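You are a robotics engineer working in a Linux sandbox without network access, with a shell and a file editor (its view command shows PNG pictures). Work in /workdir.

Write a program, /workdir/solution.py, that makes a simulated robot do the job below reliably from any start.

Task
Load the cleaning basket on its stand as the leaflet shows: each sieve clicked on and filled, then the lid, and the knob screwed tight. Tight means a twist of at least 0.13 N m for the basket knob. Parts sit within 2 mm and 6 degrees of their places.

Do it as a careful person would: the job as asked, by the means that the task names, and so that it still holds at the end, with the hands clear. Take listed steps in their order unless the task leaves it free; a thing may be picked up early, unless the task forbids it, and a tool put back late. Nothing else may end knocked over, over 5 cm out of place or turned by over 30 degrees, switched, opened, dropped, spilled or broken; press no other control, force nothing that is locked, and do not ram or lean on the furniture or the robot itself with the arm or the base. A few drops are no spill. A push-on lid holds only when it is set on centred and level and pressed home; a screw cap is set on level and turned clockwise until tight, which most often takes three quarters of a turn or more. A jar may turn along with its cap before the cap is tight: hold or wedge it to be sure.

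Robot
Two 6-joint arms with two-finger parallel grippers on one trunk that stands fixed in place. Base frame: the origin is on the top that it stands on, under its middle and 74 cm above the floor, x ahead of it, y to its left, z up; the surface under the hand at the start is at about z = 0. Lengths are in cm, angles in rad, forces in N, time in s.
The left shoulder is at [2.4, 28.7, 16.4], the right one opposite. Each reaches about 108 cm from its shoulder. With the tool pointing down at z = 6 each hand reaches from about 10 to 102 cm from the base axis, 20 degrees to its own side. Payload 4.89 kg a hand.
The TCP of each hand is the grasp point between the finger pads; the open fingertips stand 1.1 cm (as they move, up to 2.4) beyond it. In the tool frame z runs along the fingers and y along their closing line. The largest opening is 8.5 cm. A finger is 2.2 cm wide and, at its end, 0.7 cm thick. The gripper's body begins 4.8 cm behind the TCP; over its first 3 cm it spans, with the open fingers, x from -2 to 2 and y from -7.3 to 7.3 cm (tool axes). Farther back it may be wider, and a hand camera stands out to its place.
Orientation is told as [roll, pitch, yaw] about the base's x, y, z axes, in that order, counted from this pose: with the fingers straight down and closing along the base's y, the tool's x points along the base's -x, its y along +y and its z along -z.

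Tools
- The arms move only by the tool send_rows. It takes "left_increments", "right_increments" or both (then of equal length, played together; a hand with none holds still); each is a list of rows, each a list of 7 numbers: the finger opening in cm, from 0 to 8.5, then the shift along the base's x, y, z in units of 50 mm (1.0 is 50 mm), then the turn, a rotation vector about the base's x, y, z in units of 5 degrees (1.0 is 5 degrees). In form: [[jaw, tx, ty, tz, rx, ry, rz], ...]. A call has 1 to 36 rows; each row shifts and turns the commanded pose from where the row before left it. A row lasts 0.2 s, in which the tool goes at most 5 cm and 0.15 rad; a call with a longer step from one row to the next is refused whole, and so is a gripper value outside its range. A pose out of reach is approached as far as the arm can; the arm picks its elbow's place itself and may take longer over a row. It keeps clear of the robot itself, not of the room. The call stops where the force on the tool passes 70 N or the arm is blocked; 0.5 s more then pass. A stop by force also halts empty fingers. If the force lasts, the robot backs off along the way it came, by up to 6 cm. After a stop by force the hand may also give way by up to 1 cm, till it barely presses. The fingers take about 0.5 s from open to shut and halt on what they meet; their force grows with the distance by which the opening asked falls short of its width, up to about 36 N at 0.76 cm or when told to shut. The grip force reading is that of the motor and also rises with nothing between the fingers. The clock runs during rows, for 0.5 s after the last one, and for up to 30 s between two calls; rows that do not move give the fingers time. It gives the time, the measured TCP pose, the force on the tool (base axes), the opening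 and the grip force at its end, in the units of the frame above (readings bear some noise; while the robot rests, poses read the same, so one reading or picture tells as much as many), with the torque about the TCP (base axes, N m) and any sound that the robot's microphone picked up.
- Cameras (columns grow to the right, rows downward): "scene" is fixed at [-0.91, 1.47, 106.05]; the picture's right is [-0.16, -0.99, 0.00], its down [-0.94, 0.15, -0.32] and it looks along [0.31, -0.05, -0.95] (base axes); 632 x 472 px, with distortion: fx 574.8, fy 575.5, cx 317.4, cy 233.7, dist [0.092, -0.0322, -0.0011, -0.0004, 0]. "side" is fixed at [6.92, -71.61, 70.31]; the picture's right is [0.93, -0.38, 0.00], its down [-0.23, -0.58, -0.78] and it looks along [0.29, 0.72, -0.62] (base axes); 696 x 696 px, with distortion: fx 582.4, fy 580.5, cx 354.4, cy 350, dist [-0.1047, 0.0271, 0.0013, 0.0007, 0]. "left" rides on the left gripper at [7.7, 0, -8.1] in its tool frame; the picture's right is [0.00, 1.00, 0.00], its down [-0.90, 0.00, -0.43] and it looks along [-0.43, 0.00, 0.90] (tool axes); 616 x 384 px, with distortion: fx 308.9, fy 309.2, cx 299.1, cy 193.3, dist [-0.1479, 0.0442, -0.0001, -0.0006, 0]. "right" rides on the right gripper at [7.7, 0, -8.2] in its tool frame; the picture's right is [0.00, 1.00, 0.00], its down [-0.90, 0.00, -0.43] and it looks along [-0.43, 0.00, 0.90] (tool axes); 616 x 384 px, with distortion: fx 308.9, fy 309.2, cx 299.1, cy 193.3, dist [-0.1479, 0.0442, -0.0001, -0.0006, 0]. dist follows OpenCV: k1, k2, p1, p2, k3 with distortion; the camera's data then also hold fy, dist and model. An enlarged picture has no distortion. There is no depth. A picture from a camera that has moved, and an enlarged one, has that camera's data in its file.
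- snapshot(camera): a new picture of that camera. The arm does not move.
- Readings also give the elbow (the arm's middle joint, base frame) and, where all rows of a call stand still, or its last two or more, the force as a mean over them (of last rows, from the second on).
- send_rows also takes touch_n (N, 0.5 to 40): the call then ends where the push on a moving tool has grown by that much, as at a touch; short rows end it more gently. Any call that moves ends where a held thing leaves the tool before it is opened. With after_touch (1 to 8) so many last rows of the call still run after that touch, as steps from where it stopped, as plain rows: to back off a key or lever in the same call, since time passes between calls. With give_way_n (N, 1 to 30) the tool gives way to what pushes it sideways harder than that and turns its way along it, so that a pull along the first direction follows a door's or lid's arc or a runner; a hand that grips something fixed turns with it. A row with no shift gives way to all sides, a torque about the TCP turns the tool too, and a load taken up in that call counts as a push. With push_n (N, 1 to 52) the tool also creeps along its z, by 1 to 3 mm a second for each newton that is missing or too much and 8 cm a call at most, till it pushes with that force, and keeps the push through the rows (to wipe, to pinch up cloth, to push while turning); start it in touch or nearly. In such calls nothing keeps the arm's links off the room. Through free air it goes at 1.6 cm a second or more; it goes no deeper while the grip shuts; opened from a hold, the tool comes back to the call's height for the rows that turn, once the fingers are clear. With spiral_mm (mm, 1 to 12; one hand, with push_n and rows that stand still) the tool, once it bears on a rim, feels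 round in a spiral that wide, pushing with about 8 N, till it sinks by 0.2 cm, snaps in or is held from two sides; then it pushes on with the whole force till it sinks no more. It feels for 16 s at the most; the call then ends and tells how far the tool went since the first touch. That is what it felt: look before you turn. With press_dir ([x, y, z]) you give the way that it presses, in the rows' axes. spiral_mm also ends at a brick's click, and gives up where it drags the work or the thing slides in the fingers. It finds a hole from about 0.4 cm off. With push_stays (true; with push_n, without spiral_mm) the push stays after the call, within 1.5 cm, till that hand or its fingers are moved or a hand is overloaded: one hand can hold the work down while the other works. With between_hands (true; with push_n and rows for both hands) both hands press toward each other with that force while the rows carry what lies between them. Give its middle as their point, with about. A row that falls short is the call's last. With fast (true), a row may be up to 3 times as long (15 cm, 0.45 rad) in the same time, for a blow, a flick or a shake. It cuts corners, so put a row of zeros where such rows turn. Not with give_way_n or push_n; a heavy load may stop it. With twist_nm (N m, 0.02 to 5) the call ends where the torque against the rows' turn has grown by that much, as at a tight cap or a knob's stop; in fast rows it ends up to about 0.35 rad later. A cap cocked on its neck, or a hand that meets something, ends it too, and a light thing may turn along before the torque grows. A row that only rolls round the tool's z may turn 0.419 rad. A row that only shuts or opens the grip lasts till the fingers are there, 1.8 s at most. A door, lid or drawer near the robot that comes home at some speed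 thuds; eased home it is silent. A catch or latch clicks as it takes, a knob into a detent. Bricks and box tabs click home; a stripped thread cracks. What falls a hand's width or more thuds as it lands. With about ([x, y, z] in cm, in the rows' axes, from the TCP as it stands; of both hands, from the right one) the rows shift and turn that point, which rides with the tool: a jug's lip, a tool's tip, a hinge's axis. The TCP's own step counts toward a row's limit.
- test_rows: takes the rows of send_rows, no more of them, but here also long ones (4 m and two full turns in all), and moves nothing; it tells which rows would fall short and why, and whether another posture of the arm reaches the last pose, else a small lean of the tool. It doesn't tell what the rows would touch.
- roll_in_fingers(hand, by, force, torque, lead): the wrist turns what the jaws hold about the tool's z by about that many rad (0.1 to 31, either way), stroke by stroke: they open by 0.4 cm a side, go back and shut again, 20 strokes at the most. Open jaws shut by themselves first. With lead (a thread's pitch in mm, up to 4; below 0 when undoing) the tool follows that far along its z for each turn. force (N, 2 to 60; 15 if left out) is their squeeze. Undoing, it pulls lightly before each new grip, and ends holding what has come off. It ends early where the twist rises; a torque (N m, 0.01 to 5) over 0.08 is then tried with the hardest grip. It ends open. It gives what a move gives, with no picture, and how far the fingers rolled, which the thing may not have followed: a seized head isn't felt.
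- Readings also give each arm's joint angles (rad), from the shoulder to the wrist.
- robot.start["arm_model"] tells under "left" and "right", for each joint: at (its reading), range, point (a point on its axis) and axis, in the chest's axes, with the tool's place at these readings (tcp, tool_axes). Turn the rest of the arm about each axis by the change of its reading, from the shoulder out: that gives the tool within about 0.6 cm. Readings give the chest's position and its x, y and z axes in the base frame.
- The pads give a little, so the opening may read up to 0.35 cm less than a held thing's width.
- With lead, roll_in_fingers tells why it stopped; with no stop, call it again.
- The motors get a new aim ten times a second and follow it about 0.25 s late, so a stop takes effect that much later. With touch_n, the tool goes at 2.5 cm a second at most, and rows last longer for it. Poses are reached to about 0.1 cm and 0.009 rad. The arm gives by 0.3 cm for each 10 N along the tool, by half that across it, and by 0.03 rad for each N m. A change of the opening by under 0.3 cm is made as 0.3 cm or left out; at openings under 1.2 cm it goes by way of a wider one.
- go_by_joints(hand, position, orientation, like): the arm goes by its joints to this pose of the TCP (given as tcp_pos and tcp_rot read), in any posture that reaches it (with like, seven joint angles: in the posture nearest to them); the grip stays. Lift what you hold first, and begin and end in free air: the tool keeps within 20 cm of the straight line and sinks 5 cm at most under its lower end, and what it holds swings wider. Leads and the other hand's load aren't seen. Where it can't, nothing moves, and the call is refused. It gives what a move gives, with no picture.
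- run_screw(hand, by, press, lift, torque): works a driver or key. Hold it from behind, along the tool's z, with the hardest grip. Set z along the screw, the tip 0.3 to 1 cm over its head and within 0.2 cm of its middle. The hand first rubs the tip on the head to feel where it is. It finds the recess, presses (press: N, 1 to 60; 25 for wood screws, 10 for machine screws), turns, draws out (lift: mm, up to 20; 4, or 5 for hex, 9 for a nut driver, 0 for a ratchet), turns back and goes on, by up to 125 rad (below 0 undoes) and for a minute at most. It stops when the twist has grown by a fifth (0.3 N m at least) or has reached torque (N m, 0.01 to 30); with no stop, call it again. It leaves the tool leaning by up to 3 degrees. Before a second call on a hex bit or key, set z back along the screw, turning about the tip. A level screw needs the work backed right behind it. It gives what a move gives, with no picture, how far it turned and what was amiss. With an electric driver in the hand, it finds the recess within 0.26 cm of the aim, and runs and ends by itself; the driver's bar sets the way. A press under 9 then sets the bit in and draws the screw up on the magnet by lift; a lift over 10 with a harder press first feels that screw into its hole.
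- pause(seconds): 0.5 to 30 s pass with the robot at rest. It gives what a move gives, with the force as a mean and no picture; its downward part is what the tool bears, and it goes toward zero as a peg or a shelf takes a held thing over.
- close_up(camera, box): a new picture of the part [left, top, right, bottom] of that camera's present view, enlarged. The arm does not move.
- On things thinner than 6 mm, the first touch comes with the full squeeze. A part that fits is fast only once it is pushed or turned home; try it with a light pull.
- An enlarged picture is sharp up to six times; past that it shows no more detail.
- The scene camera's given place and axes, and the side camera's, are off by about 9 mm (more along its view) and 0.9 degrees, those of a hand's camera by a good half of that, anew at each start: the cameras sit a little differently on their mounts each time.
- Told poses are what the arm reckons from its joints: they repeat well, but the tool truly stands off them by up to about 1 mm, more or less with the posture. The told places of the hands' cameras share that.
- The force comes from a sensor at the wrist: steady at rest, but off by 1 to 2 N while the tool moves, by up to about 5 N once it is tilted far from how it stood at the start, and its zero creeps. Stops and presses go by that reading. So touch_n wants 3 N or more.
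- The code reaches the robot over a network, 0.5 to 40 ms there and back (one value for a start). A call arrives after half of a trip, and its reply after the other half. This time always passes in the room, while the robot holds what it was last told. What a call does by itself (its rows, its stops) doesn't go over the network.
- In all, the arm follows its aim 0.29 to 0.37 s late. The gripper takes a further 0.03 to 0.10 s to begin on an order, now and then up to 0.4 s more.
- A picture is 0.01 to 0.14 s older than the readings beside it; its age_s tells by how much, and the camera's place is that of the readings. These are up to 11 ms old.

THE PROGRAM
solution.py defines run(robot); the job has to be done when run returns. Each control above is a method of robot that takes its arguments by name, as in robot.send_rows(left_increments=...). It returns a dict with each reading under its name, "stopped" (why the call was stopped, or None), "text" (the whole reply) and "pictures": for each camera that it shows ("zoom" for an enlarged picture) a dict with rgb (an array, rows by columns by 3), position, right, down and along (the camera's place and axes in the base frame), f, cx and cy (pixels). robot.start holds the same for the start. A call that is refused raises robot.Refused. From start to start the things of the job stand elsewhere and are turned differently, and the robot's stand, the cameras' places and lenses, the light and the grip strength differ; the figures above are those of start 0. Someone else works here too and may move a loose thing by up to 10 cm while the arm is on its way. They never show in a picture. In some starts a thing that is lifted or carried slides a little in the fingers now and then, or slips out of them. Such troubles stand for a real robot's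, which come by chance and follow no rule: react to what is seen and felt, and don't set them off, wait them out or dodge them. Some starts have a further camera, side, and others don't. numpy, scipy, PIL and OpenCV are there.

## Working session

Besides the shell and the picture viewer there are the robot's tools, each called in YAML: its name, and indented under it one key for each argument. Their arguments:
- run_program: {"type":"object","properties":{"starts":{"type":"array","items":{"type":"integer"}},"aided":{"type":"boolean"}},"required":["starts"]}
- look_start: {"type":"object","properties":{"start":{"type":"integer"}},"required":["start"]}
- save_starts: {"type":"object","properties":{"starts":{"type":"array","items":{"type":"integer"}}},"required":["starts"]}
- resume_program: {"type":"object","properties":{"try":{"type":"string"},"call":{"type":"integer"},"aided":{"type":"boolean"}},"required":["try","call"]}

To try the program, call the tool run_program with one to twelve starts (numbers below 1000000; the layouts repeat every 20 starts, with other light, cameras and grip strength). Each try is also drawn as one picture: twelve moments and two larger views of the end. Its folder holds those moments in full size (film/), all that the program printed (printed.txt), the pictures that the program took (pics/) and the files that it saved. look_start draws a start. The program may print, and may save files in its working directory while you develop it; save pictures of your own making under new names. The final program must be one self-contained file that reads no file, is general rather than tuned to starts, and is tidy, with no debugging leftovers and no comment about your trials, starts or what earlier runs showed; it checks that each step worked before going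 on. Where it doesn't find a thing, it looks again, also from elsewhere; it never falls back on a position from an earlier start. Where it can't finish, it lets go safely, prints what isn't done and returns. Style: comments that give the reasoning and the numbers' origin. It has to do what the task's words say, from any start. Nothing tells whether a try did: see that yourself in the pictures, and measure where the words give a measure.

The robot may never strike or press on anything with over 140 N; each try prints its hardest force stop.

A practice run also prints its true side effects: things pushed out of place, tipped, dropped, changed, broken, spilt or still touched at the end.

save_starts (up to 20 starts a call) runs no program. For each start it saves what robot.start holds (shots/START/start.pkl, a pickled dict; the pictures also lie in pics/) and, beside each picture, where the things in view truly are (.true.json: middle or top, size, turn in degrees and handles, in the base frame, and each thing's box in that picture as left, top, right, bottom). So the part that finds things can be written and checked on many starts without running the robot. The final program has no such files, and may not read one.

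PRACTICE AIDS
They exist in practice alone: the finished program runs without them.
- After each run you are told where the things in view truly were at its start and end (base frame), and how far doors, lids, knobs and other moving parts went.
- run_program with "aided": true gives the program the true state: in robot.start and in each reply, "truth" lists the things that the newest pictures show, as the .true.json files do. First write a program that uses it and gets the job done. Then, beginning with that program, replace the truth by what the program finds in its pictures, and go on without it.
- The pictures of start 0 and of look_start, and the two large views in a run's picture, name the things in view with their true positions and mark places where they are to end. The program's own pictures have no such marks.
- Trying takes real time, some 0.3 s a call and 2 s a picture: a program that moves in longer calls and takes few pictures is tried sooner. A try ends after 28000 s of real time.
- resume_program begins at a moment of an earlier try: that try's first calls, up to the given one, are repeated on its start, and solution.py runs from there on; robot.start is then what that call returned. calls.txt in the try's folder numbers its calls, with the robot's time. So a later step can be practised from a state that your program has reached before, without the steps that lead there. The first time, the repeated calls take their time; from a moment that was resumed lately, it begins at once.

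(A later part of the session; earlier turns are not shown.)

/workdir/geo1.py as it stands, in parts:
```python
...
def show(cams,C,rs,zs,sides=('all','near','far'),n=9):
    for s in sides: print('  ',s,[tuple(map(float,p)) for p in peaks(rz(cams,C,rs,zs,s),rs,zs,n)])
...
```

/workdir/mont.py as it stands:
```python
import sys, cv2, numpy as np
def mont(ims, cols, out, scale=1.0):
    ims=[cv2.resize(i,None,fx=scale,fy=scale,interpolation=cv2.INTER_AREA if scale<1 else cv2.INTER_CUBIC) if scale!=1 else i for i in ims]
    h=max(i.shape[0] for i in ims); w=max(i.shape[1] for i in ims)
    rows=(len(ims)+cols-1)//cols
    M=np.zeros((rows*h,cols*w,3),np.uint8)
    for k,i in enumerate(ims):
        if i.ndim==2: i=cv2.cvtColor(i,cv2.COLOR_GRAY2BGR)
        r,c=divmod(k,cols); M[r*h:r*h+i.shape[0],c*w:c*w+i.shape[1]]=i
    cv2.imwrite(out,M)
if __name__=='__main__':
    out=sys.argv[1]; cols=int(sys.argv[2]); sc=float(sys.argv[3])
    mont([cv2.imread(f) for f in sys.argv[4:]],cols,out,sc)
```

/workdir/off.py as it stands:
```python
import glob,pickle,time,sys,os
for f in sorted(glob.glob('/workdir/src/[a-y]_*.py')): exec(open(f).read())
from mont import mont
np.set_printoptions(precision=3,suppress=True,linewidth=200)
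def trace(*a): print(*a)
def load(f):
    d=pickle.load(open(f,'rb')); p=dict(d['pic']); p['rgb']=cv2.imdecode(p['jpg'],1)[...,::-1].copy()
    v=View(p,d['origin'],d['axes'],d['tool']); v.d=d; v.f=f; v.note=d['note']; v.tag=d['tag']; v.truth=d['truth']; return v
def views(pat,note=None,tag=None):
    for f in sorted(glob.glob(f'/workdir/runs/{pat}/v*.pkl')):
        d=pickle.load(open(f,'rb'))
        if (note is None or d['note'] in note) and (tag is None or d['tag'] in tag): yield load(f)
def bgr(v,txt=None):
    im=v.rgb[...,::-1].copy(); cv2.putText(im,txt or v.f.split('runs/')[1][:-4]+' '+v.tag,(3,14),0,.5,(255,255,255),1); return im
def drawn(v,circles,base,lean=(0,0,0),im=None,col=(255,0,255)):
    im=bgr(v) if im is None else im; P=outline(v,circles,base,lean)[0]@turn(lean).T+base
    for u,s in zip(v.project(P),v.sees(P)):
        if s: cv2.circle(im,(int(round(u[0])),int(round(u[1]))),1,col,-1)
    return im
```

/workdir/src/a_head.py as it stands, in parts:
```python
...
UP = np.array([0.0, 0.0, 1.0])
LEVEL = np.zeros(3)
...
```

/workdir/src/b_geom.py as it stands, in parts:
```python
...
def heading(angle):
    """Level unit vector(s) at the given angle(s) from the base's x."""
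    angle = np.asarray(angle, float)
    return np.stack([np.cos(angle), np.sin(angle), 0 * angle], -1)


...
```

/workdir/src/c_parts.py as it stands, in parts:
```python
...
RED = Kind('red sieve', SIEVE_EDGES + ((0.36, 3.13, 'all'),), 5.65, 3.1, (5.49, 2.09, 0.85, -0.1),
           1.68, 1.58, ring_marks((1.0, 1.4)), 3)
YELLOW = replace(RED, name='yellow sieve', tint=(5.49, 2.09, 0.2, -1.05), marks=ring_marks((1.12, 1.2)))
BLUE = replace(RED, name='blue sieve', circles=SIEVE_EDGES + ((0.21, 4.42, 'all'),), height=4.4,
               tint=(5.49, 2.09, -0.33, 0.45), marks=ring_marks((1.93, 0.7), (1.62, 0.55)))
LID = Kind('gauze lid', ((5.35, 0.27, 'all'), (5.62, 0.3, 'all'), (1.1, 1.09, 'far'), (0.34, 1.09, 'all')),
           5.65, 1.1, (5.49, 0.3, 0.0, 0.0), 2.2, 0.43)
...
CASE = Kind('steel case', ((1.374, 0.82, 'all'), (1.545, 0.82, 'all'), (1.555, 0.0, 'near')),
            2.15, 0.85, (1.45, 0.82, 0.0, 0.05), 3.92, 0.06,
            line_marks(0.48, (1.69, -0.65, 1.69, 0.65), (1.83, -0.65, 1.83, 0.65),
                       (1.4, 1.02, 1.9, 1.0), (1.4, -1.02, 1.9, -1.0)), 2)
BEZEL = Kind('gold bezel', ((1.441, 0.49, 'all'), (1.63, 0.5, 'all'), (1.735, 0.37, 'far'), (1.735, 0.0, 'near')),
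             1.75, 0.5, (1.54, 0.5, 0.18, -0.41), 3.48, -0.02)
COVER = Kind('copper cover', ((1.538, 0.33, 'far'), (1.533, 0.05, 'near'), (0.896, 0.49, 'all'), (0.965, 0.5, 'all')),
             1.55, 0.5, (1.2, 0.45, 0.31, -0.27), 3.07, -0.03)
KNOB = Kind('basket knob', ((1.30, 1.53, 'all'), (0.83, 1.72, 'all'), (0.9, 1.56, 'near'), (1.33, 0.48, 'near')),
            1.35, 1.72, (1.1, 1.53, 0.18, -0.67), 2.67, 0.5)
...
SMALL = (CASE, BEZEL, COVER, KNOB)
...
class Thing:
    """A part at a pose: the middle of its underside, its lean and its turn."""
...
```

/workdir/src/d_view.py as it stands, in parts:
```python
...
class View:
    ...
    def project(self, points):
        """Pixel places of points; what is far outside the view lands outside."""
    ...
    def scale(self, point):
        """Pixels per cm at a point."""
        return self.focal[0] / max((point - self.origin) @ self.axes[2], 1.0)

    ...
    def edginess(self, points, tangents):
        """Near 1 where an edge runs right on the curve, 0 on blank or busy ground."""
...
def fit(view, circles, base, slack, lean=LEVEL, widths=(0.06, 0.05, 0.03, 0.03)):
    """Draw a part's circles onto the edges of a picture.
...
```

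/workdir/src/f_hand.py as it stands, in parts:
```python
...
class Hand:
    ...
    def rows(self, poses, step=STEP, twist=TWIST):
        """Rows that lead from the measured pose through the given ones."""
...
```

```bash
cd /workdir; grep -h -E "in_fingers|lowered|inspect" runs/018_start3/log.txt | cut -c1-150 | head -60; echo; grep -B9 -m1 "SETBACK clicking" runs/018_start3/log.txt | cut -c1-220; grep -h survey runs/018_start[04]/log.txt | grep -v view | cut -c1-700 | head -4
```

```text
 152.5 lowered basket knob short 0.041 [ 0.  -0.5  1. ]
 173.2    view 72 in_fingers
 173.2 in_fingers red sieve [ 0.02  -0.039 -0.04 ] [-0.012 -0.006  0.   ] 0.000 0.704 1.670
 180.9 lowered red sieve short 0.111 [ 0.1 -0.2  1.1]
 184.2    view 73 inspect
 184.2 inspect red sieve [-0.016  0.036  0.128] [-0.001 -0.002  0.   ] 0.777 -0.474
 200.3    view 74 inspect
 200.3 inspect red sieve [-0.028 -0.002  0.015] [-0.002 -0.003  0.   ] 0.781 -0.474
 221.5    view 77 in_fingers
 221.5 in_fingers steel case [ 0.01   0.043 -0.073] [-0.009  0.002  0.   ] 0.044 0.601 3.920
 230.2 lowered steel case short 0.046 [0.3 0.  1.4]
 233.8    view 78 inspect
 233.8 inspect steel case [-0.041  0.034  0.107] [0.004 0.031 0.   ] 0.525 -3.500
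 256.7 lowered steel case short -0.100 [-0.3 -1.   5.9]
 279.8    view 83 in_fingers
 279.8 in_fingers steel case [ 0.145 -0.098  0.04 ] [0.004 0.009 0.   ] 0.017 0.664 3.920
 288.3 lowered steel case short -0.100 [-0.8 -1.4  5.7]
 292.3    view 84 inspect
 292.3 inspect steel case [0.007 0.029 0.045] [0.013 0.013 0.   ] 0.681 -1.500
 317.8 lowered steel case short -0.100 [ 0.3 -0.4  4.2]
 337.4    view 89 in_fingers
 337.4 in_fingers steel case [ 0.067  0.101 -0.214] [-0.024  0.022  0.   ] 0.000 0.512 3.920
 346.2 lowered steel case short -0.100 [1.9 1.7 1.2]
 349.8    view 90 inspect
 349.8 inspect steel case [-0.076 -0.026  0.088] [-0.004  0.02   0.   ] 0.439 0.000
 352.6    view 91 inspect
 352.6 inspect steel case [-0.063 -0.043  0.053] [-0.027 -0.018  0.   ] 0.584 -1.000
 382.9 lowered yellow sieve short -0.100 [ 1.9 -0.3  2.7]
 405.4    view 96 in_fingers
 405.4 in_fingers yellow sieve [-0.026 -0.009 -0.109] [-0.006 -0.001  0.   ] -0.008 0.673 1.670
 412.1 lowered yellow sieve short 0.507 [-0.5 -0.1  0.4]
 413.2    view 97 in_fingers
 413.2 in_fingers yellow sieve [0.019 0.02  0.057] [-0.001  0.006  0.   ] 0.001 0.714 1.670
 418.3 lowered yellow sieve short 0.145 [0.1 0.  1.4]
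 422.4    view 98 inspect
 422.4 inspect yellow sieve [-0.015  0.009  0.123] [-0. -0.  0.] 0.812 0.552
 437.4    view 99 inspect
 437.4 inspect yellow sieve [-0.027  0.     0.017] [-0.001 -0.001  0.   ] 0.821 0.552
 455.9    view 102 in_fingers
 455.9 in_fingers gold bezel [-0.009  0.006  0.037] [ 0.007 -0.008  0.   ] -0.042 0.783 3.400
 462.7 lowered gold bezel short -0.100 [-0.8 -1.2  4.8]
 466.7    view 103 inspect
 466.7 inspect gold bezel [0.051 0.026 0.072] [-0.001  0.001  0.   ] 0.787 False
 480.7    view 106 in_fingers
 480.7 in_fingers gold bezel [-0.072  0.001  0.055] [-0.006  0.009  0.   ] 0.706 0.700 3.480
 489.4 lowered gold bezel short 0.084 [ 0.3 -0.3  1.4]
 493.0    view 107 inspect
 493.0 inspect gold bezel [0.035 0.004 0.071] [-0.003 -0.007  0.   ] 0.759 False
 511.4    view 110 in_fingers
 511.4 in_fingers gold bezel [-0.075  0.102 -0.054] [ 0.019 -0.01   0.   ] -1.089 0.643 3.400
 519.6 lowered gold bezel short 0.091 [ 0.5 -0.1  1. ]
 523.2    view 111 inspect
 523.2 inspect gold bezel [ 0.001 -0.06   0.078] [0.001 0.003 0.   ] 0.725 False
 545.8    view 114 in_fingers
 545.8 in_fingers blue sieve [ 0.006  0.041 -0.095] [-0.012 -0.01   0.   ] 0.001 0.639 1.670
 553.1 lowered blue sieve short -0.100 [-0.1  1.1  4.2]
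 557.5    view 115 inspect
 557.5 inspect blue sieve [-0.022  0.004  0.124] [ 0.    -0.006  0.   ] 0.717 0.078
 570.5    view 116 inspect
 570.5 inspect blue sieve [-0.031 -0.011  0.008] [ 0.    -0.006  0.   ] 0.709 0.078

 186.0    . l 2  [25.51, -5.04, 9.25] [0.003, 0.0, 0.002] F [-0.1, 0.1, 0.2] Tz 0.050 w 2.650 0.100 
 187.2    . l 2  [25.51, -5.04, 9.26] [-0.003, -0.005, 0.001] F [-0.1, 0.0, 0.5] Tz 0.040 w 1.240 0.100 
 188.3    . l 2  [25.57, -4.94, 7.33] [-0.002, 0.007, 0.002] F [0.0, -0.1, 0.4] Tz 0.010 w 1.240 0.100 
 189.2    . l 1  [25.48, -4.99, 7.35] [-0.003, 0.007, 0.002] F [0.0, -0.1, 0.5] Tz -0.010 w 1.240 0.100 
 190.0    . l 1  [25.48, -4.99, 7.34] [-0.003, 0.007, 0.002] F [0.1, -0.1, 0.3] Tz 0.000 w 1.240 0.200 
 190.9    . l 1  [25.48, -4.99, 7.34] [-0.003, 0.007, 0.002] F [-0.3, 0.3, 0.5] Tz 0.000 w 1.240 0.100 
 192.8    . l 8 {'touch_n': 4} [25.6, -5.03, 7.02] [0.004, 0.0, 0.002] F [0.1, -0.6, 1.4] Tz 0.010 w 1.240 0.100 ["stopped in row 7 (left hand): the force on the tool changed by as much as was asked; the commanded pose n
 195.5    . l 10 {'push_n': 35} [25.59, -5.11, 6.85] [0.005, 0.0, 0.002] F [-5.8, 3.0, 34.4] Tz 0.040 w 1.320 3.400 ['heard: snap']
 196.5    . l 2  [25.5, -4.98, 9.73] [-0.005, 0.002, 0.002] F [-0.1, -0.2, -0.2] Tz 0.000 w 2.650 0.200 
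 196.5 SETBACK clicking on the red sieve the left hand did not arrive (out of reach)
  35.0 survey left [('yellow sieve', [32.9, 33.2, 0.0]), ('blue sieve', [41.6, 15.3, 0.1]), ('red sieve', [25.9, 15.9, 0.1]), ('gauze lid', [43.0, -1.5, 0.1])]
  79.2 survey right [('yellow sieve', [32.9, 33.2, 0.0]), ('blue sieve', [41.6, 15.3, 0.1]), ('red sieve', [25.9, 15.9, 0.1]), ('gauze lid', [43.0, -1.5, 0.1]), ('basket knob', [49.5, -22.4, -0.2]), ('copper cover', [33.4, -19.4, 1.4]), ('copper cover', [31.4, -25.3, 1.4]), ('copper cover', [29.3, -31.1, 1.4]), ('steel case', [22.8, -15.6, 1.5]), ('steel case', [20.8, -21.5, 1.1]), ('gold bezel', [28.0, -17.5, 1.6]), ('gold bezel', [25.9, -23.4, 1.7]), ('steel case', [18.6, -27.3, 1.5]), ('gold bezel', [23.9, -29.2, 1.7])]
 452.9 survey right [('blue sieve', [41.6, 15.3, 0.1]), ('gauze lid', [43.0, -1.5, 0.1]), ('basket knob', [49.5, -22.4, -0.2]), ('copper cover', [33.4, -19.4, 1.4]), ('copper cover', [31.4, -25.3, 1.4]), ('copper cover', [29.3, -31.1, 1.4]), ('steel case', [29.0, -2.7, 2.4]), ('gold bezel', [31.9, -11.8, 0.1]), ('steel case', [25.8, -23.3, 1.3]), ('steel case', [22.7, -15.7, 0.9]), ('steel case', [23.8, -29.0, 1.3]), ('steel case', [20.7, -21.4, 0.5]), ('steel case', [27.9, -17.5, 1.3]), ('steel case', [18.6, -27.3, 0.5])]
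  35.9 survey left [('red sieve', [28.2, 14.3, 0.1]), ('yellow sieve', [30.5, 35.1, -0.0]), ('blue sieve', [44.0, 20.3, 0.0]), ('gauze lid', [43.2, 6.4, 0.1])]
```

```bash
cd /workdir; for s in 0 2; do echo == $s; grep -E "STEP|SETB|plan|seen|last|in_fingers|lowered|inspect|spot" runs/018_start$s/log.txt | grep -B7 -A6 -E "SETBACK putting in a (steel|gold)" | cut -c1-170; done
```

```text
== 0
 261.4 seen steel case [ 14.537 -14.629  -0.047] [-0.003  0.012  0.   ] 1.780 0.639
 268.5 last [-0.008  0.01   0.02 ] [-0.001  0.007  0.   ] 0.778
 274.3    view 78 in_fingers
 274.3 in_fingers steel case [ 0.077  0.196 -0.381] [-0.018  0.026  0.   ] 0.079 0.545 3.930
 280.1 lowered steel case short -0.100 [2.  3.3 1.5]
 283.7    view 79 inspect
 283.7 inspect steel case [-0.042 -0.03  -0.022] [-0.022  0.002  0.   ] 0.532 -5.500
 283.7 SETBACK putting in a steel case it is not on its seat
 286.4 STEP putting in a steel case 1
 287.6    view 80 inspect
 287.6 inspect steel case [-0.074 -0.115  0.215] [-0.006  0.015  0.   ] 0.524 -4.000
 287.6 STEP setting on the yellow sieve 0
 292.3 plan left Grip(yaw=np.float64(-1.3322676295501878e-15), pitch=0, width=1.68) [32.879 33.183  0.038] gap 10.413
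 294.1 seen yellow sieve [32.908 33.165  0.014] [ 0.    -0.002  0.   ] 1.676 0.764
--
 402.0 seen gold bezel [ 23.923 -29.187   1.558] [-0.001 -0.004  0.   ] 0.000 0.833
 409.1 last [0.015 0.026 0.042] [-0.    -0.001  0.   ] 0.744
 412.0 spot [ 37.  -32.2   0. ]
 421.1 lowered gold bezel short 0.162 [-0.4 -0.4  0.1]
 423.6 plan right Grip(yaw=np.float64(-1.3322676295501878e-15), pitch=0, width=3.48) [ 37.  -32.2   0. ] gap 3.737
 428.2 seen gold bezel [ 37.052 -32.221  -0.069] [-0.001 -0.004  0.   ] 0.000 0.834
 435.1 last [-0.002  0.015  0.042] [-0.001 -0.005  0.   ] 0.865
 439.3 SETBACK putting in a gold bezel the right hand did not arrive (stopped in row 11 (right hand): the held thing left the tool; the commanded pose is now the measured
 441.8 STEP putting in a gold bezel 1
 444.5    view 98 inspect
 444.5 inspect gold bezel [ 0.21  -0.29   0.025] [0.022 0.003 0.   ] 0.217 False
 447.4    view 99 inspect
 447.4 inspect gold bezel [-0.156  0.568 -0.135] [ 0.022 -0.01   0.   ] 0.201 False
 452.9 plan right Grip(yaw=np.float64(0.8999999999999981), pitch=0, width=3.48) [ 31.944 -11.804   0.129] gap 1.616
== 2
 266.1    view 81 in_fingers
 266.1 in_fingers steel case [ 0.042  0.01  -0.034] [-0.009 -0.008  0.   ] -0.044 0.615 3.910
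 274.3 lowered steel case short 0.069 [-0.1 -0.1  0.6]
 277.8    view 82 inspect
 277.8 inspect steel case [-0.022  0.039 -0.057] [0.004 0.006 0.   ] 0.368 2.500
 280.5    view 83 inspect
 280.5 inspect steel case [-0.023  0.112 -0.19 ] [0.005 0.022 0.   ] 0.428 3.000
 280.5 SETBACK putting in a steel case it is not on its seat
 283.3 STEP putting in a steel case 1
 285.7    view 84 inspect
 285.7 inspect steel case [ 0.229  0.123 -0.228] [-0.01  -0.004  0.   ] 0.346 0.000
 288.5    view 85 inspect
 288.5 inspect steel case [-0.051  0.242 -0.287] [-0.002 -0.027  0.   ] 0.397 3.500
 294.1 plan right Grip(yaw=-1.3264502315156905, pitch=0, width=3.92) [ 29.699 -15.22    1.643] gap 1.057
 335.6 SETBACK putting in a steel case the steel case is not where it was
 339.9 STEP putting in a steel case 2
 345.1    view 118 inspect
 345.1 inspect steel case [ 0.115 -0.09  -0.038] [0.016 0.022 0.   ] 0.379 1.000
 347.8    view 119 inspect
 347.8 inspect steel case [-0.083  0.196 -0.164] [-0.011  0.016  0.   ] 0.485 3.500
 353.8 SETBACK putting in a steel case no grip reaches the steel case
 355.8 STEP putting in a steel case 3
 359.3    view 120 inspect
 359.3 inspect steel case [-0.028  0.11   0.027] [-0.02   0.014  0.   ] 0.587 2.500
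 359.3 STEP setting on the yellow sieve 0
 359.3 plan left Grip(yaw=np.float64(-1.3322676295501878e-15), pitch=0, width=1.68) [36.472 31.412  0.052] gap 7.162
 364.1 seen yellow sieve [36.443 31.438 -0.021] [-0.002  0.001  0.   ] 0.515 0.787
--
 424.4    view 128 in_fingers
 424.4 in_fingers gold bezel [0.087 0.03  0.08 ] [-0.003 -0.017  0.   ] -0.042 0.624 3.400
 432.5 lowered gold bezel short 0.246 [-0.1  0.   0.3]
 435.9    view 129 inspect
 435.9 inspect gold bezel [-0.006  0.035  0.022] [0.003 0.001 0.   ] 0.735 False
 435.9 STEP putting in a gold bezel 0
 435.9 plan right Grip(yaw=np.float64(-1.3322676295501878e-15), pitch=0, width=3.48) [ 30.733 -21.195   1.933] gap 1.404
 439.1 SETBACK putting in a gold bezel the gold bezel is not where it was
 443.0 STEP putting in a gold bezel 1
 446.2    view 131 inspect
 446.2 inspect gold bezel [ 0.056  0.088 -0.328] [-0.     0.005  0.   ] 0.202 False
 449.0    view 132 inspect
 449.0 inspect gold bezel [-0.297  0.404  0.296] [-0.002  0.02   0.   ] 0.153 False
 449.0 plan right Grip(yaw=np.float64(-1.3322676295501878e-15), pitch=0, width=3.48) [ 36.735 -20.475   1.53 ] gap 1.119
--
 465.9    view 135 in_fingers
 465.9 in_fingers gold bezel [ 0.076  0.029 -0.012] [-0.005 -0.002  0.   ] 1.015 0.728 3.400
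 471.6 lowered gold bezel short -0.100 [-0.3 -0.1  2.6]
 475.4    view 136 inspect
 475.4 inspect gold bezel [-0.016  0.025  0.024] [ 0.002 -0.001  0.   ] 0.652 False
 475.4 STEP putting in a gold bezel 0
 475.4 plan right Grip(yaw=np.float64(-1.3322676295501878e-15), pitch=0, width=3.48) [ 31.782 -27.295   1.495] gap 3.260
 479.5 SETBACK putting in a gold bezel the gold bezel is not where it was
 483.3 STEP putting in a gold bezel 1
 486.7    view 138 inspect
 486.7 inspect gold bezel [-0.315  0.109 -0.111] [-0.003 -0.01   0.   ] 0.166 False
 489.4    view 139 inspect
 489.4 inspect gold bezel [-0.186 -0.393  0.171] [-0.007  0.007  0.   ] 0.166 False
 489.4 plan right Grip(yaw=np.float64(-1.3322676295501878e-15), pitch=0, width=3.48) [ 37.599 -26.634   1.498] gap 3.253
```

```bash
cd /workdir; grep -h -E "copper" runs/018_start[34]/log.txt | grep -E "in_fingers|lowered|inspect" | cut -c1-150 | head -24; cat > show.py <<'E'
from off import *
# usage: show.py run n n n ... ; montage of views
ims=[]; run=None
for a in sys.argv[1:]:
    if not a.isdigit(): run=a; continue
    v=load(f'runs/{run}/v{int(a):03d}.pkl'); im=bgr(v); s=470/max(im.shape[:2]); ims.append(cv2.resize(im,None,fx=s,fy=s,interpolation=cv2.INTER_AREA))
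mont(ims,4,'v/a.png')
E
python show.py 018_start0 77 78 79 018_start2 81 82 83 84 018_start3 89 90 119 120 121
```

```text
 588.5 in_fingers copper cover [ 0.035 -0.025 -0.029] [-0.004 -0.012  0.   ] -0.052 0.761 3.000
 596.3 lowered copper cover short 0.361 [ 0.3 -0.8  1.4]
 599.8 inspect copper cover [-0.011  0.023 -0.005] [-0.    -0.013  0.   ] 0.918 False
 616.9 in_fingers copper cover [ 0.015 -0.16  -0.138] [-0.013  0.006  0.   ] 0.995 0.601 3.050
 625.2 lowered copper cover short 0.214 [ 0.6 -0.8  1.1]
 628.8 inspect copper cover [-0.051  0.161  0.404] [ 0.018 -0.007  0.   ] 0.605 False
 632.8 inspect copper cover [ 0.095 -0.073 -0.145] [0.    0.006 0.   ] 0.537 False
 643.0 inspect copper cover [-0.11  -0.139  0.405] [-0.025 -0.001  0.   ] 0.280 False
 645.8 inspect copper cover [ 0.109 -0.201  0.599] [-0.046 -0.023  0.   ] 0.347 False
 665.6 in_fingers copper cover [ 0.051  0.068 -0.057] [-0.006 -0.019  0.   ] -1.096 0.796 3.050
 673.2 lowered copper cover short 0.297 [ 0.5 -0.4  0.6]
 677.4 inspect copper cover [-0.054 -0.301  0.643] [ 0.005 -0.     0.   ] 0.578 False
 681.0 inspect copper cover [-0.127 -0.253  0.713] [-0.019  0.046  0.   ] 0.662 False
 697.0 inspect copper cover [-0.175 -0.362  0.884] [0.007 0.019 0.   ] 0.565 False
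 713.6 inspect copper cover [-0.127 -0.256  0.737] [-0.02   0.033  0.   ] 0.658 False
 730.2 inspect copper cover [-0.208 -0.376  0.957] [-0.026  0.     0.   ] 0.585 False
 747.0 inspect copper cover [-0.138 -0.305  0.732] [0.028 0.018 0.   ] 0.595 False
 763.1 inspect copper cover [-0.038 -0.271  0.542] [ 0.016 -0.005  0.   ] 0.575 False
 480.5 in_fingers copper cover [ 0.004  0.055 -0.053] [ 0.009 -0.005  0.   ] -0.054 0.798 3.070
 489.1 lowered copper cover short 0.321 [0.9 0.7 1.9]
 492.8 inspect copper cover [ 0.007 -0.004 -0.063] [ 0.001 -0.017  0.   ] 0.857 False
 510.8 in_fingers copper cover [ 0.172 -0.12  -0.156] [-0.017  0.002  0.   ] 0.993 0.629 3.070
 518.4 lowered copper cover short 0.197 [1.2 1.1 1.5]
 522.1 inspect copper cover [ 0.054 -0.022 -0.056] [-0.014 -0.009  0.   ] 0.751 False
```

View /workdir/v/a.png

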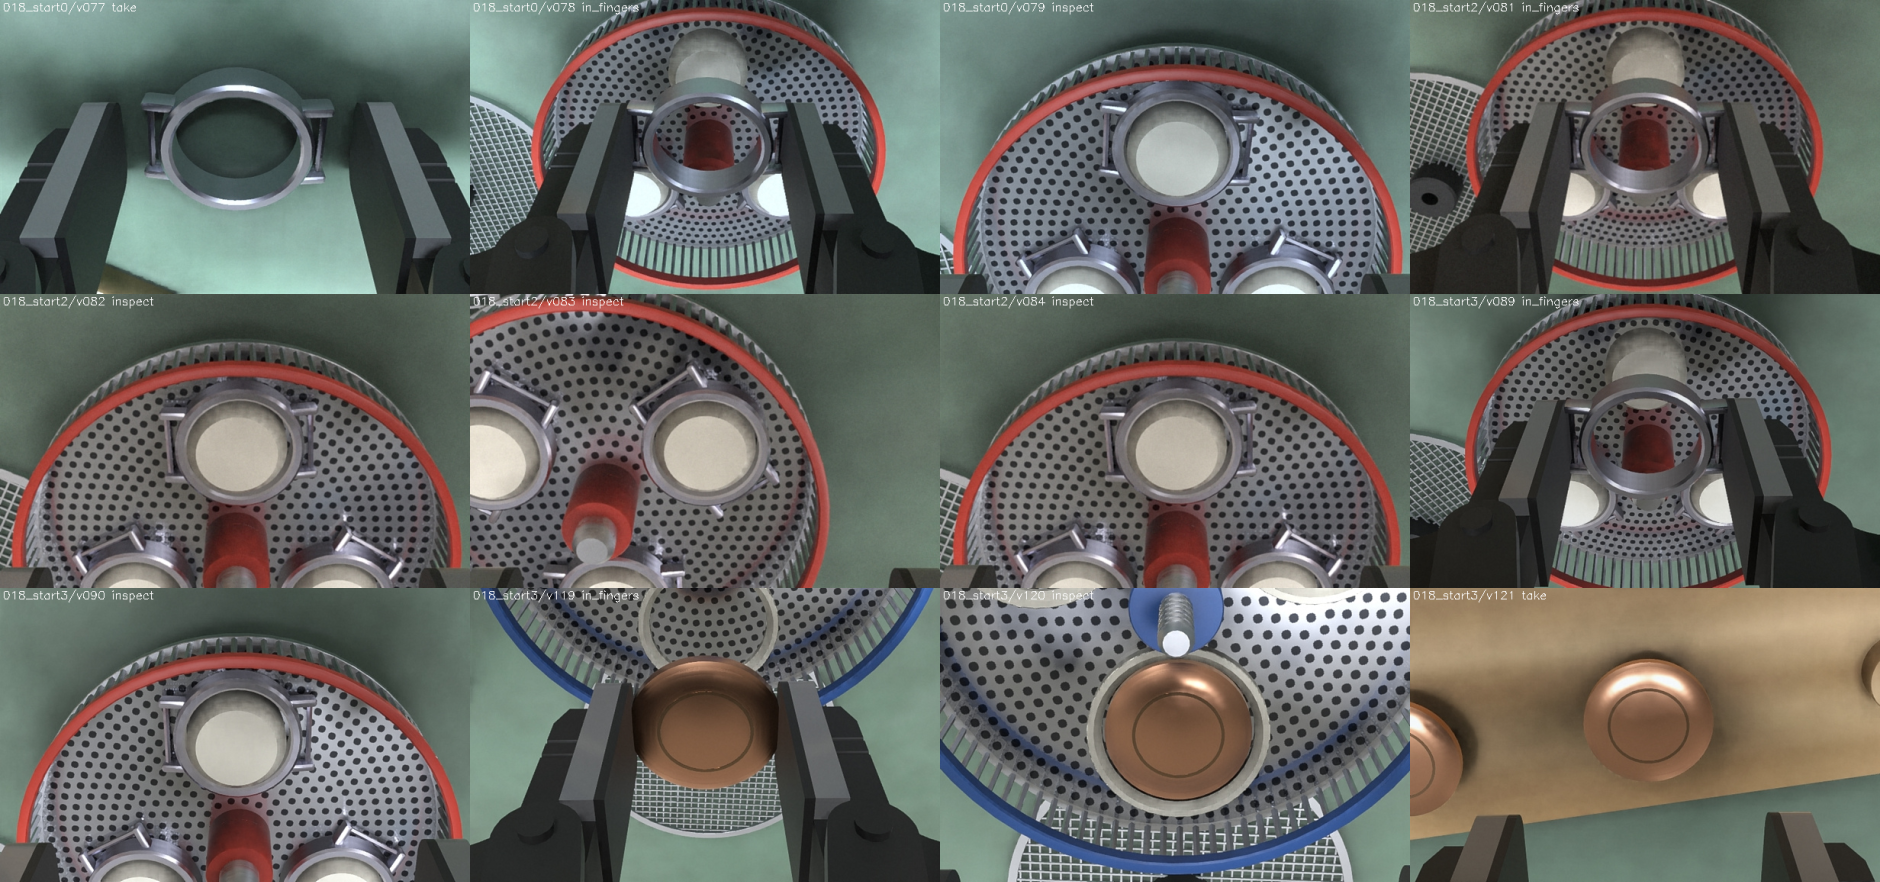

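```bash
cd /workdir; cat > data.py <<'E'
from off import *
NAMES={CASE:'empty steel',BEZEL:'bezel',COVER:'copper',KNOB:'knob',LID:'lid',RED:'red r',YELLOW:'yellow r',BLUE:'blue r'}
HALF={CASE:.41,BEZEL:.25,COVER:.25,KNOB:.86,LID:.55,RED:1.55,YELLOW:1.55,BLUE:2.2}
def cases(pat,kind,tags=('take','in_fingers','inspect')):
    "views whose middle shows this kind, with its true pose"
    for v in views(pat,tag=tags):
        T=[t for t in v.truth or [] if NAMES[kind] in t['name'] and 'centre' in t]
        if not T: continue
        tip=v.tool[0]+v.tool[1][:,2]*2.3
        def off(t):
            d=np.array(t['centre'])-tip; return np.linalg.norm(d-(d@v.tool[1][:,2])*v.tool[1][:,2])
        t=min(T,key=off); c=np.array(t['centre'],float); d=(c-tip)@v.tool[1][:,2]
        if off(t)>1.2 or d>7.6 or t.get('tilt',0)>8: continue
        if v.tag=='in_fingers' and d>1: continue
        b=c-HALF[kind]*UP
        if v.tag!='in_fingers':
            Z=np.array([0,.85,1.6,2.45,4.75,7.15]) if kind in SMALL else np.array([0,2.2,4.5,6.8,9.1]); z=Z[np.abs(Z-b[2]).argmin()]
            if abs(z-b[2])<.12: b[2]=z
        v.true=Thing(kind,b,LEVEL,np.radians(t['yaw']+(90 if kind.folds==3 else 0))); v.what=v.tag if v.tag!='take' else ('hover' if d>3 else 'last')+('_post' if b[2]>1 else '_table')
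        if v.tag=='inspect' and kind in SMALL and abs(b[2]-{CASE:2.45,BEZEL:4.75,COVER:7.15,KNOB:10.2}[kind])>.2: continue
        yield v
E
cat > t11.py <<'E'
from data import *
import collections
kind={'case':CASE,'cover':COVER,'bezel':BEZEL}[sys.argv[1]]
G=collections.defaultdict(list)
for v in cases('018_*',kind):
    v.b=max([fit(v,kind.circles,v.true.base+[dx,dy,0],(.1,.1,.002,.002,.002),widths=(.05,.03,.03)) for dx,dy in((0,0),(.06,0),(-.06,0),(0,.06),(0,-.06))],key=lambda f:f[2])[0]; G[v.what].append(v)
R=np.arange(.8,1.8,.01); Z=np.arange(1.0,-.15,-.025); rows=[]
for w,V in sorted(G.items()):
    for a0 in(0,np.pi/2,np.pi):
        S=0
        for v in V[:12]:
            f=np.arctan2(*(v.origin-v.b)[1::-1]); a=f+np.r_[a0+np.linspace(-.7,.7,12),-a0+np.linspace(-.7,.7,12)+.05]
            P=v.b+R[None,:,None,None]*heading(a)+Z[:,None,None,None]*UP; T=np.broadcast_to(heading(a+np.pi/2),P.shape)
            S=S+v.edginess(P.reshape(-1,len(a),3),T.reshape(-1,len(a),3)).mean(1).reshape(len(Z),len(R))/len(V[:12])
        im=cv2.applyColorMap((S.clip(0,1)*255).astype(np.uint8),cv2.COLORMAP_JET); im=cv2.resize(im,None,fx=5,fy=5,interpolation=0)
        for r in np.arange(.8,1.8,.1): im[:,int((r-.8)*500+2.5)][::4]=255
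        for z in np.arange(0,1,.2): im[int((1-z)*200+2.5)][::4]=255
        for r,z,s in kind.circles: cv2.circle(im,(int((r-.8)*500+2.5),int((1-z)*200+2.5)),5,(0,0,0),2)
        cv2.putText(im,f'{w} {len(V)} {["near","side","far"][int(a0/1.5)]}',(3,14),0,.55,(255,255,255),2); rows.append(im)
mont(rows,3,'v/a.png')
E
python t11.py case
```

```text
(no output)
```

View /workdir/v/a.png

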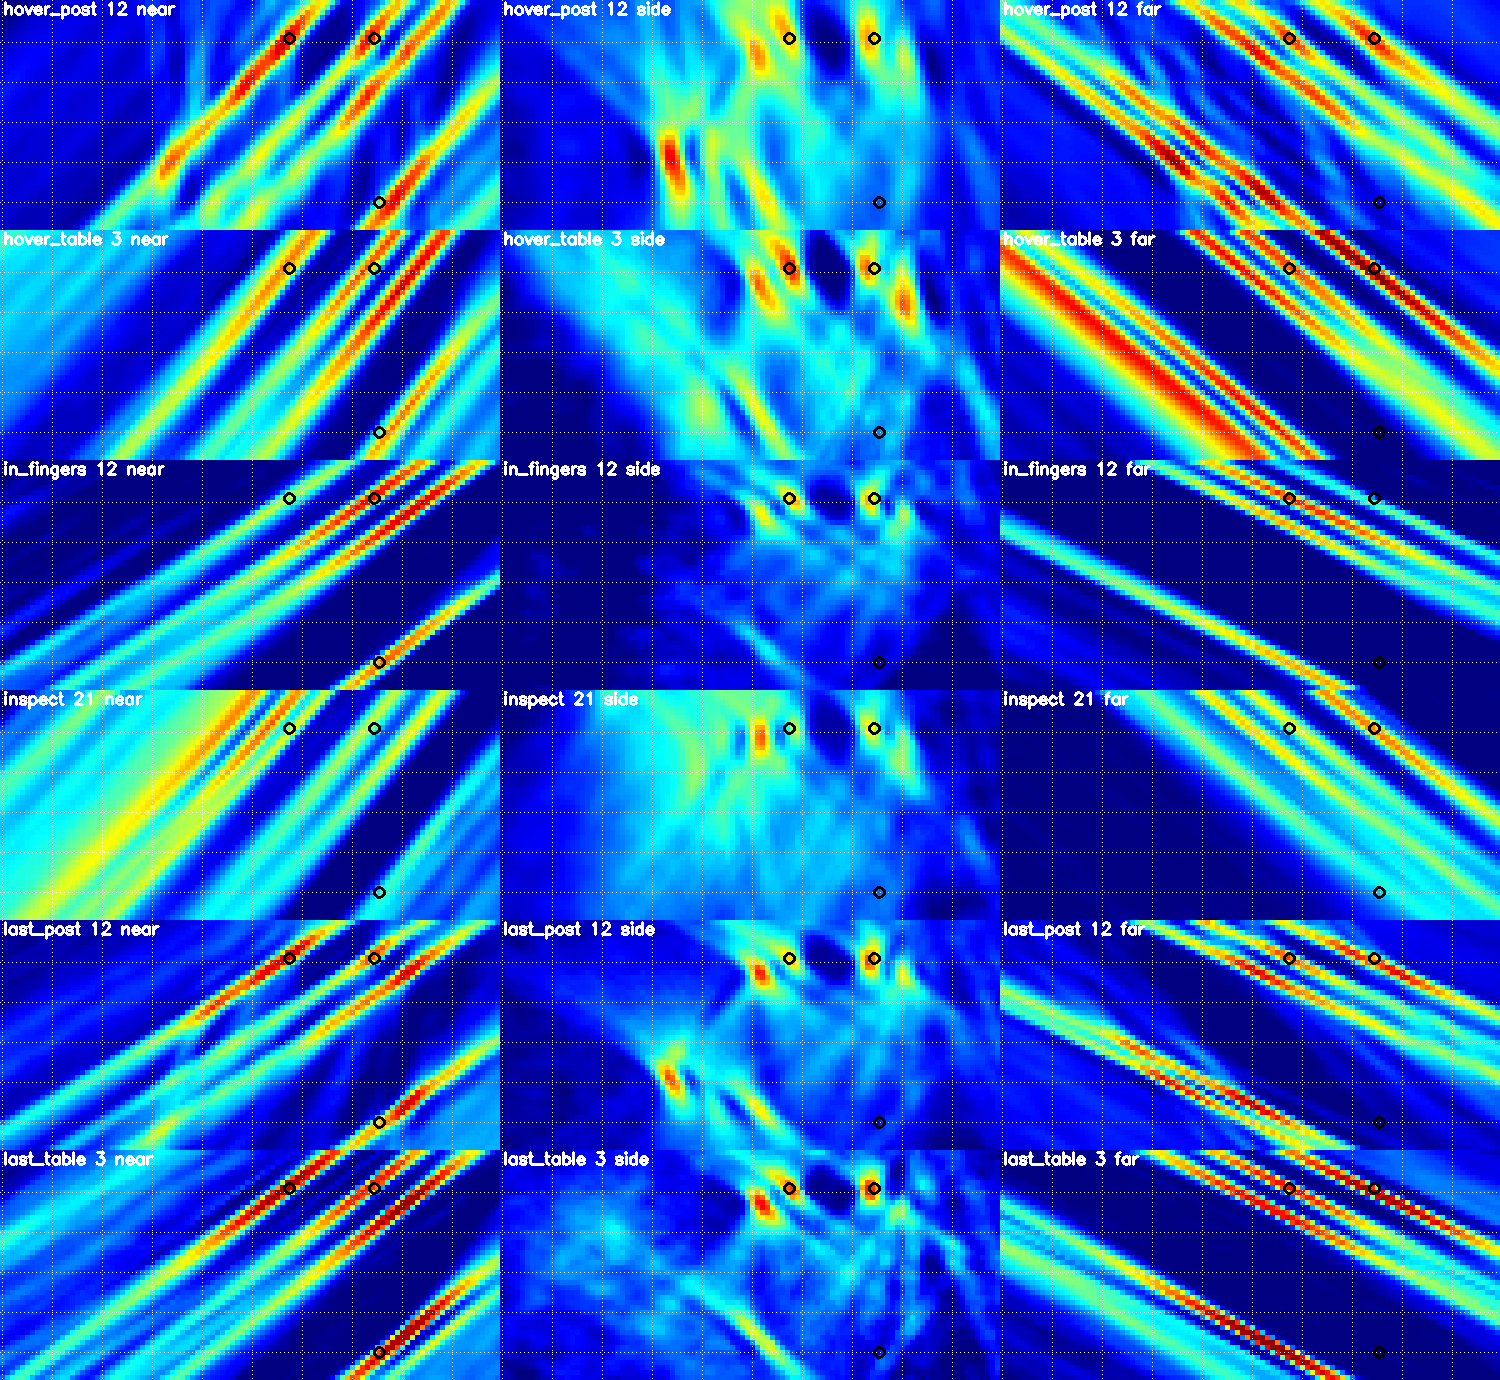

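```bash
cd /workdir; python t11.py cover; cp v/a.png v/b.png; python t11.py bezel; python - <<'E'
import cv2
for n in 'ab':
    i=cv2.imread(f'/workdir/v/{n}.png'); cv2.imwrite(f'/workdir/v/{n}.png',cv2.resize(i,None,fx=.8,fy=.8,interpolation=cv2.INTER_AREA))
E
```

```text
(no output)
```

View /workdir/v/b.png

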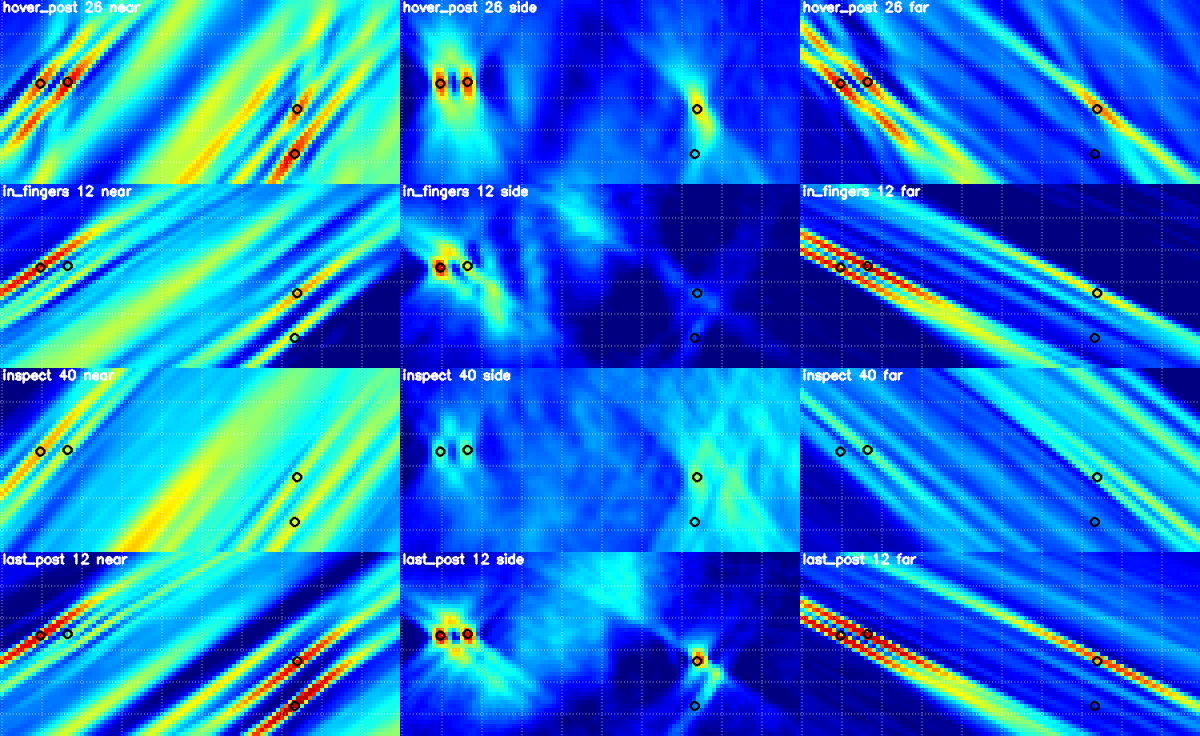

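View /workdir/v/a.png

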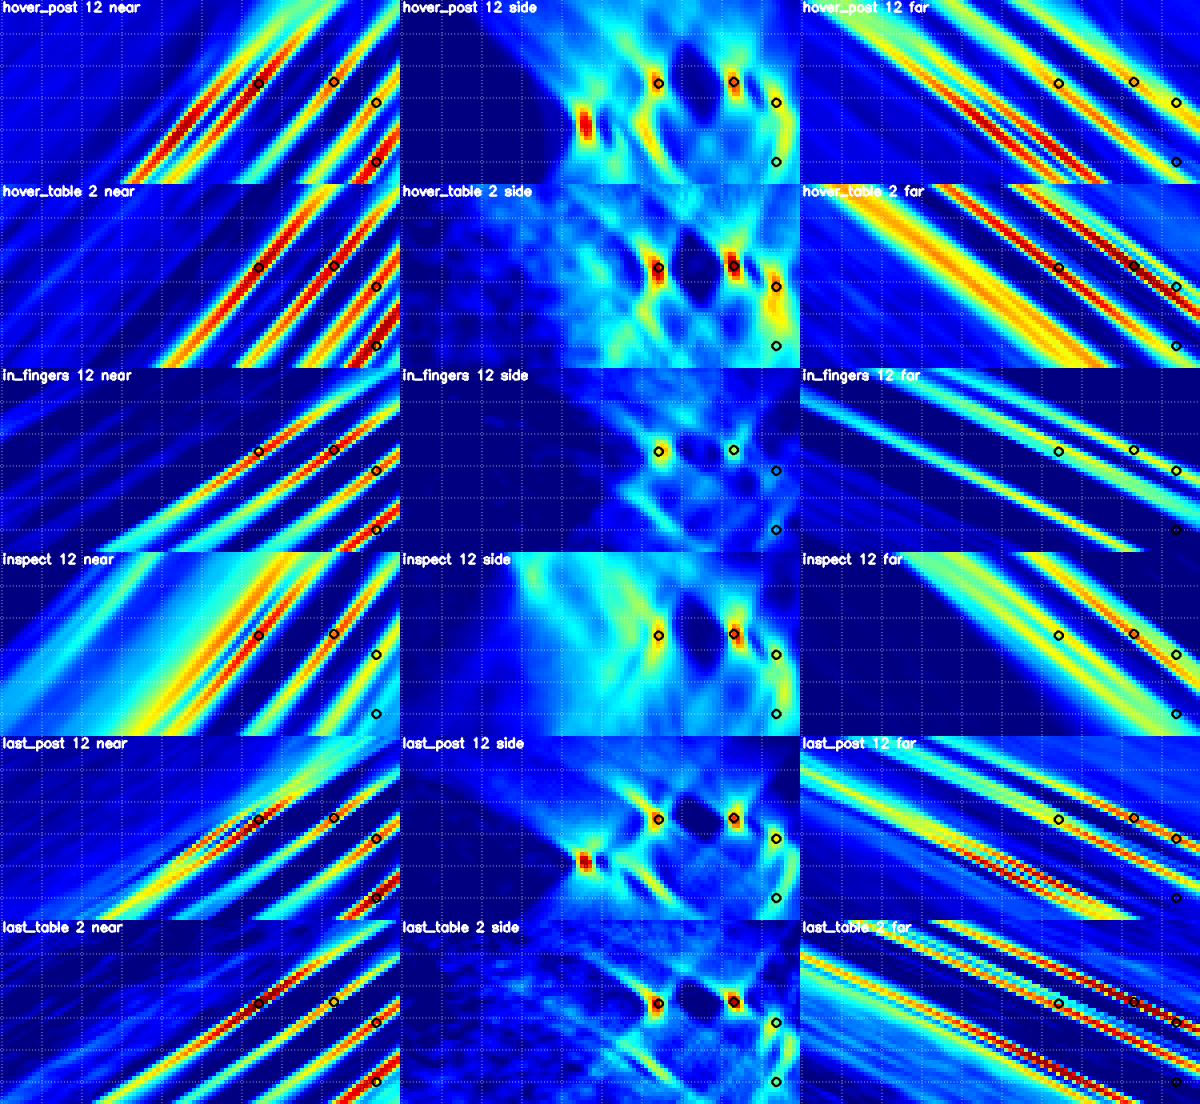

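```bash
cd /workdir; python - <<'E'
from data import *
ims=[]
V=[v for v in cases('018_start[034]',COVER,('inspect',))]
for v in V[1:4]+V[9:12]+V[-9:-3]:
    im=drawn(v,COVER.circles,v.true.base,LEVEL); c=v.project(v.true.base+.3*UP).astype(int); r=int(2.6*v.scale(v.true.base))
    im=cv2.resize(im[max(c[1]-r,0):c[1]+r,max(c[0]-r,0):c[0]+r],(400,400)); cv2.putText(im,v.f[-20:-4]+f' {v.scale(v.true.base):.0f}',(3,14),0,.5,(255,255,0),1); ims.append(im)
mont(ims,4,'v/a.png')
E
```

```text
(no output)
```

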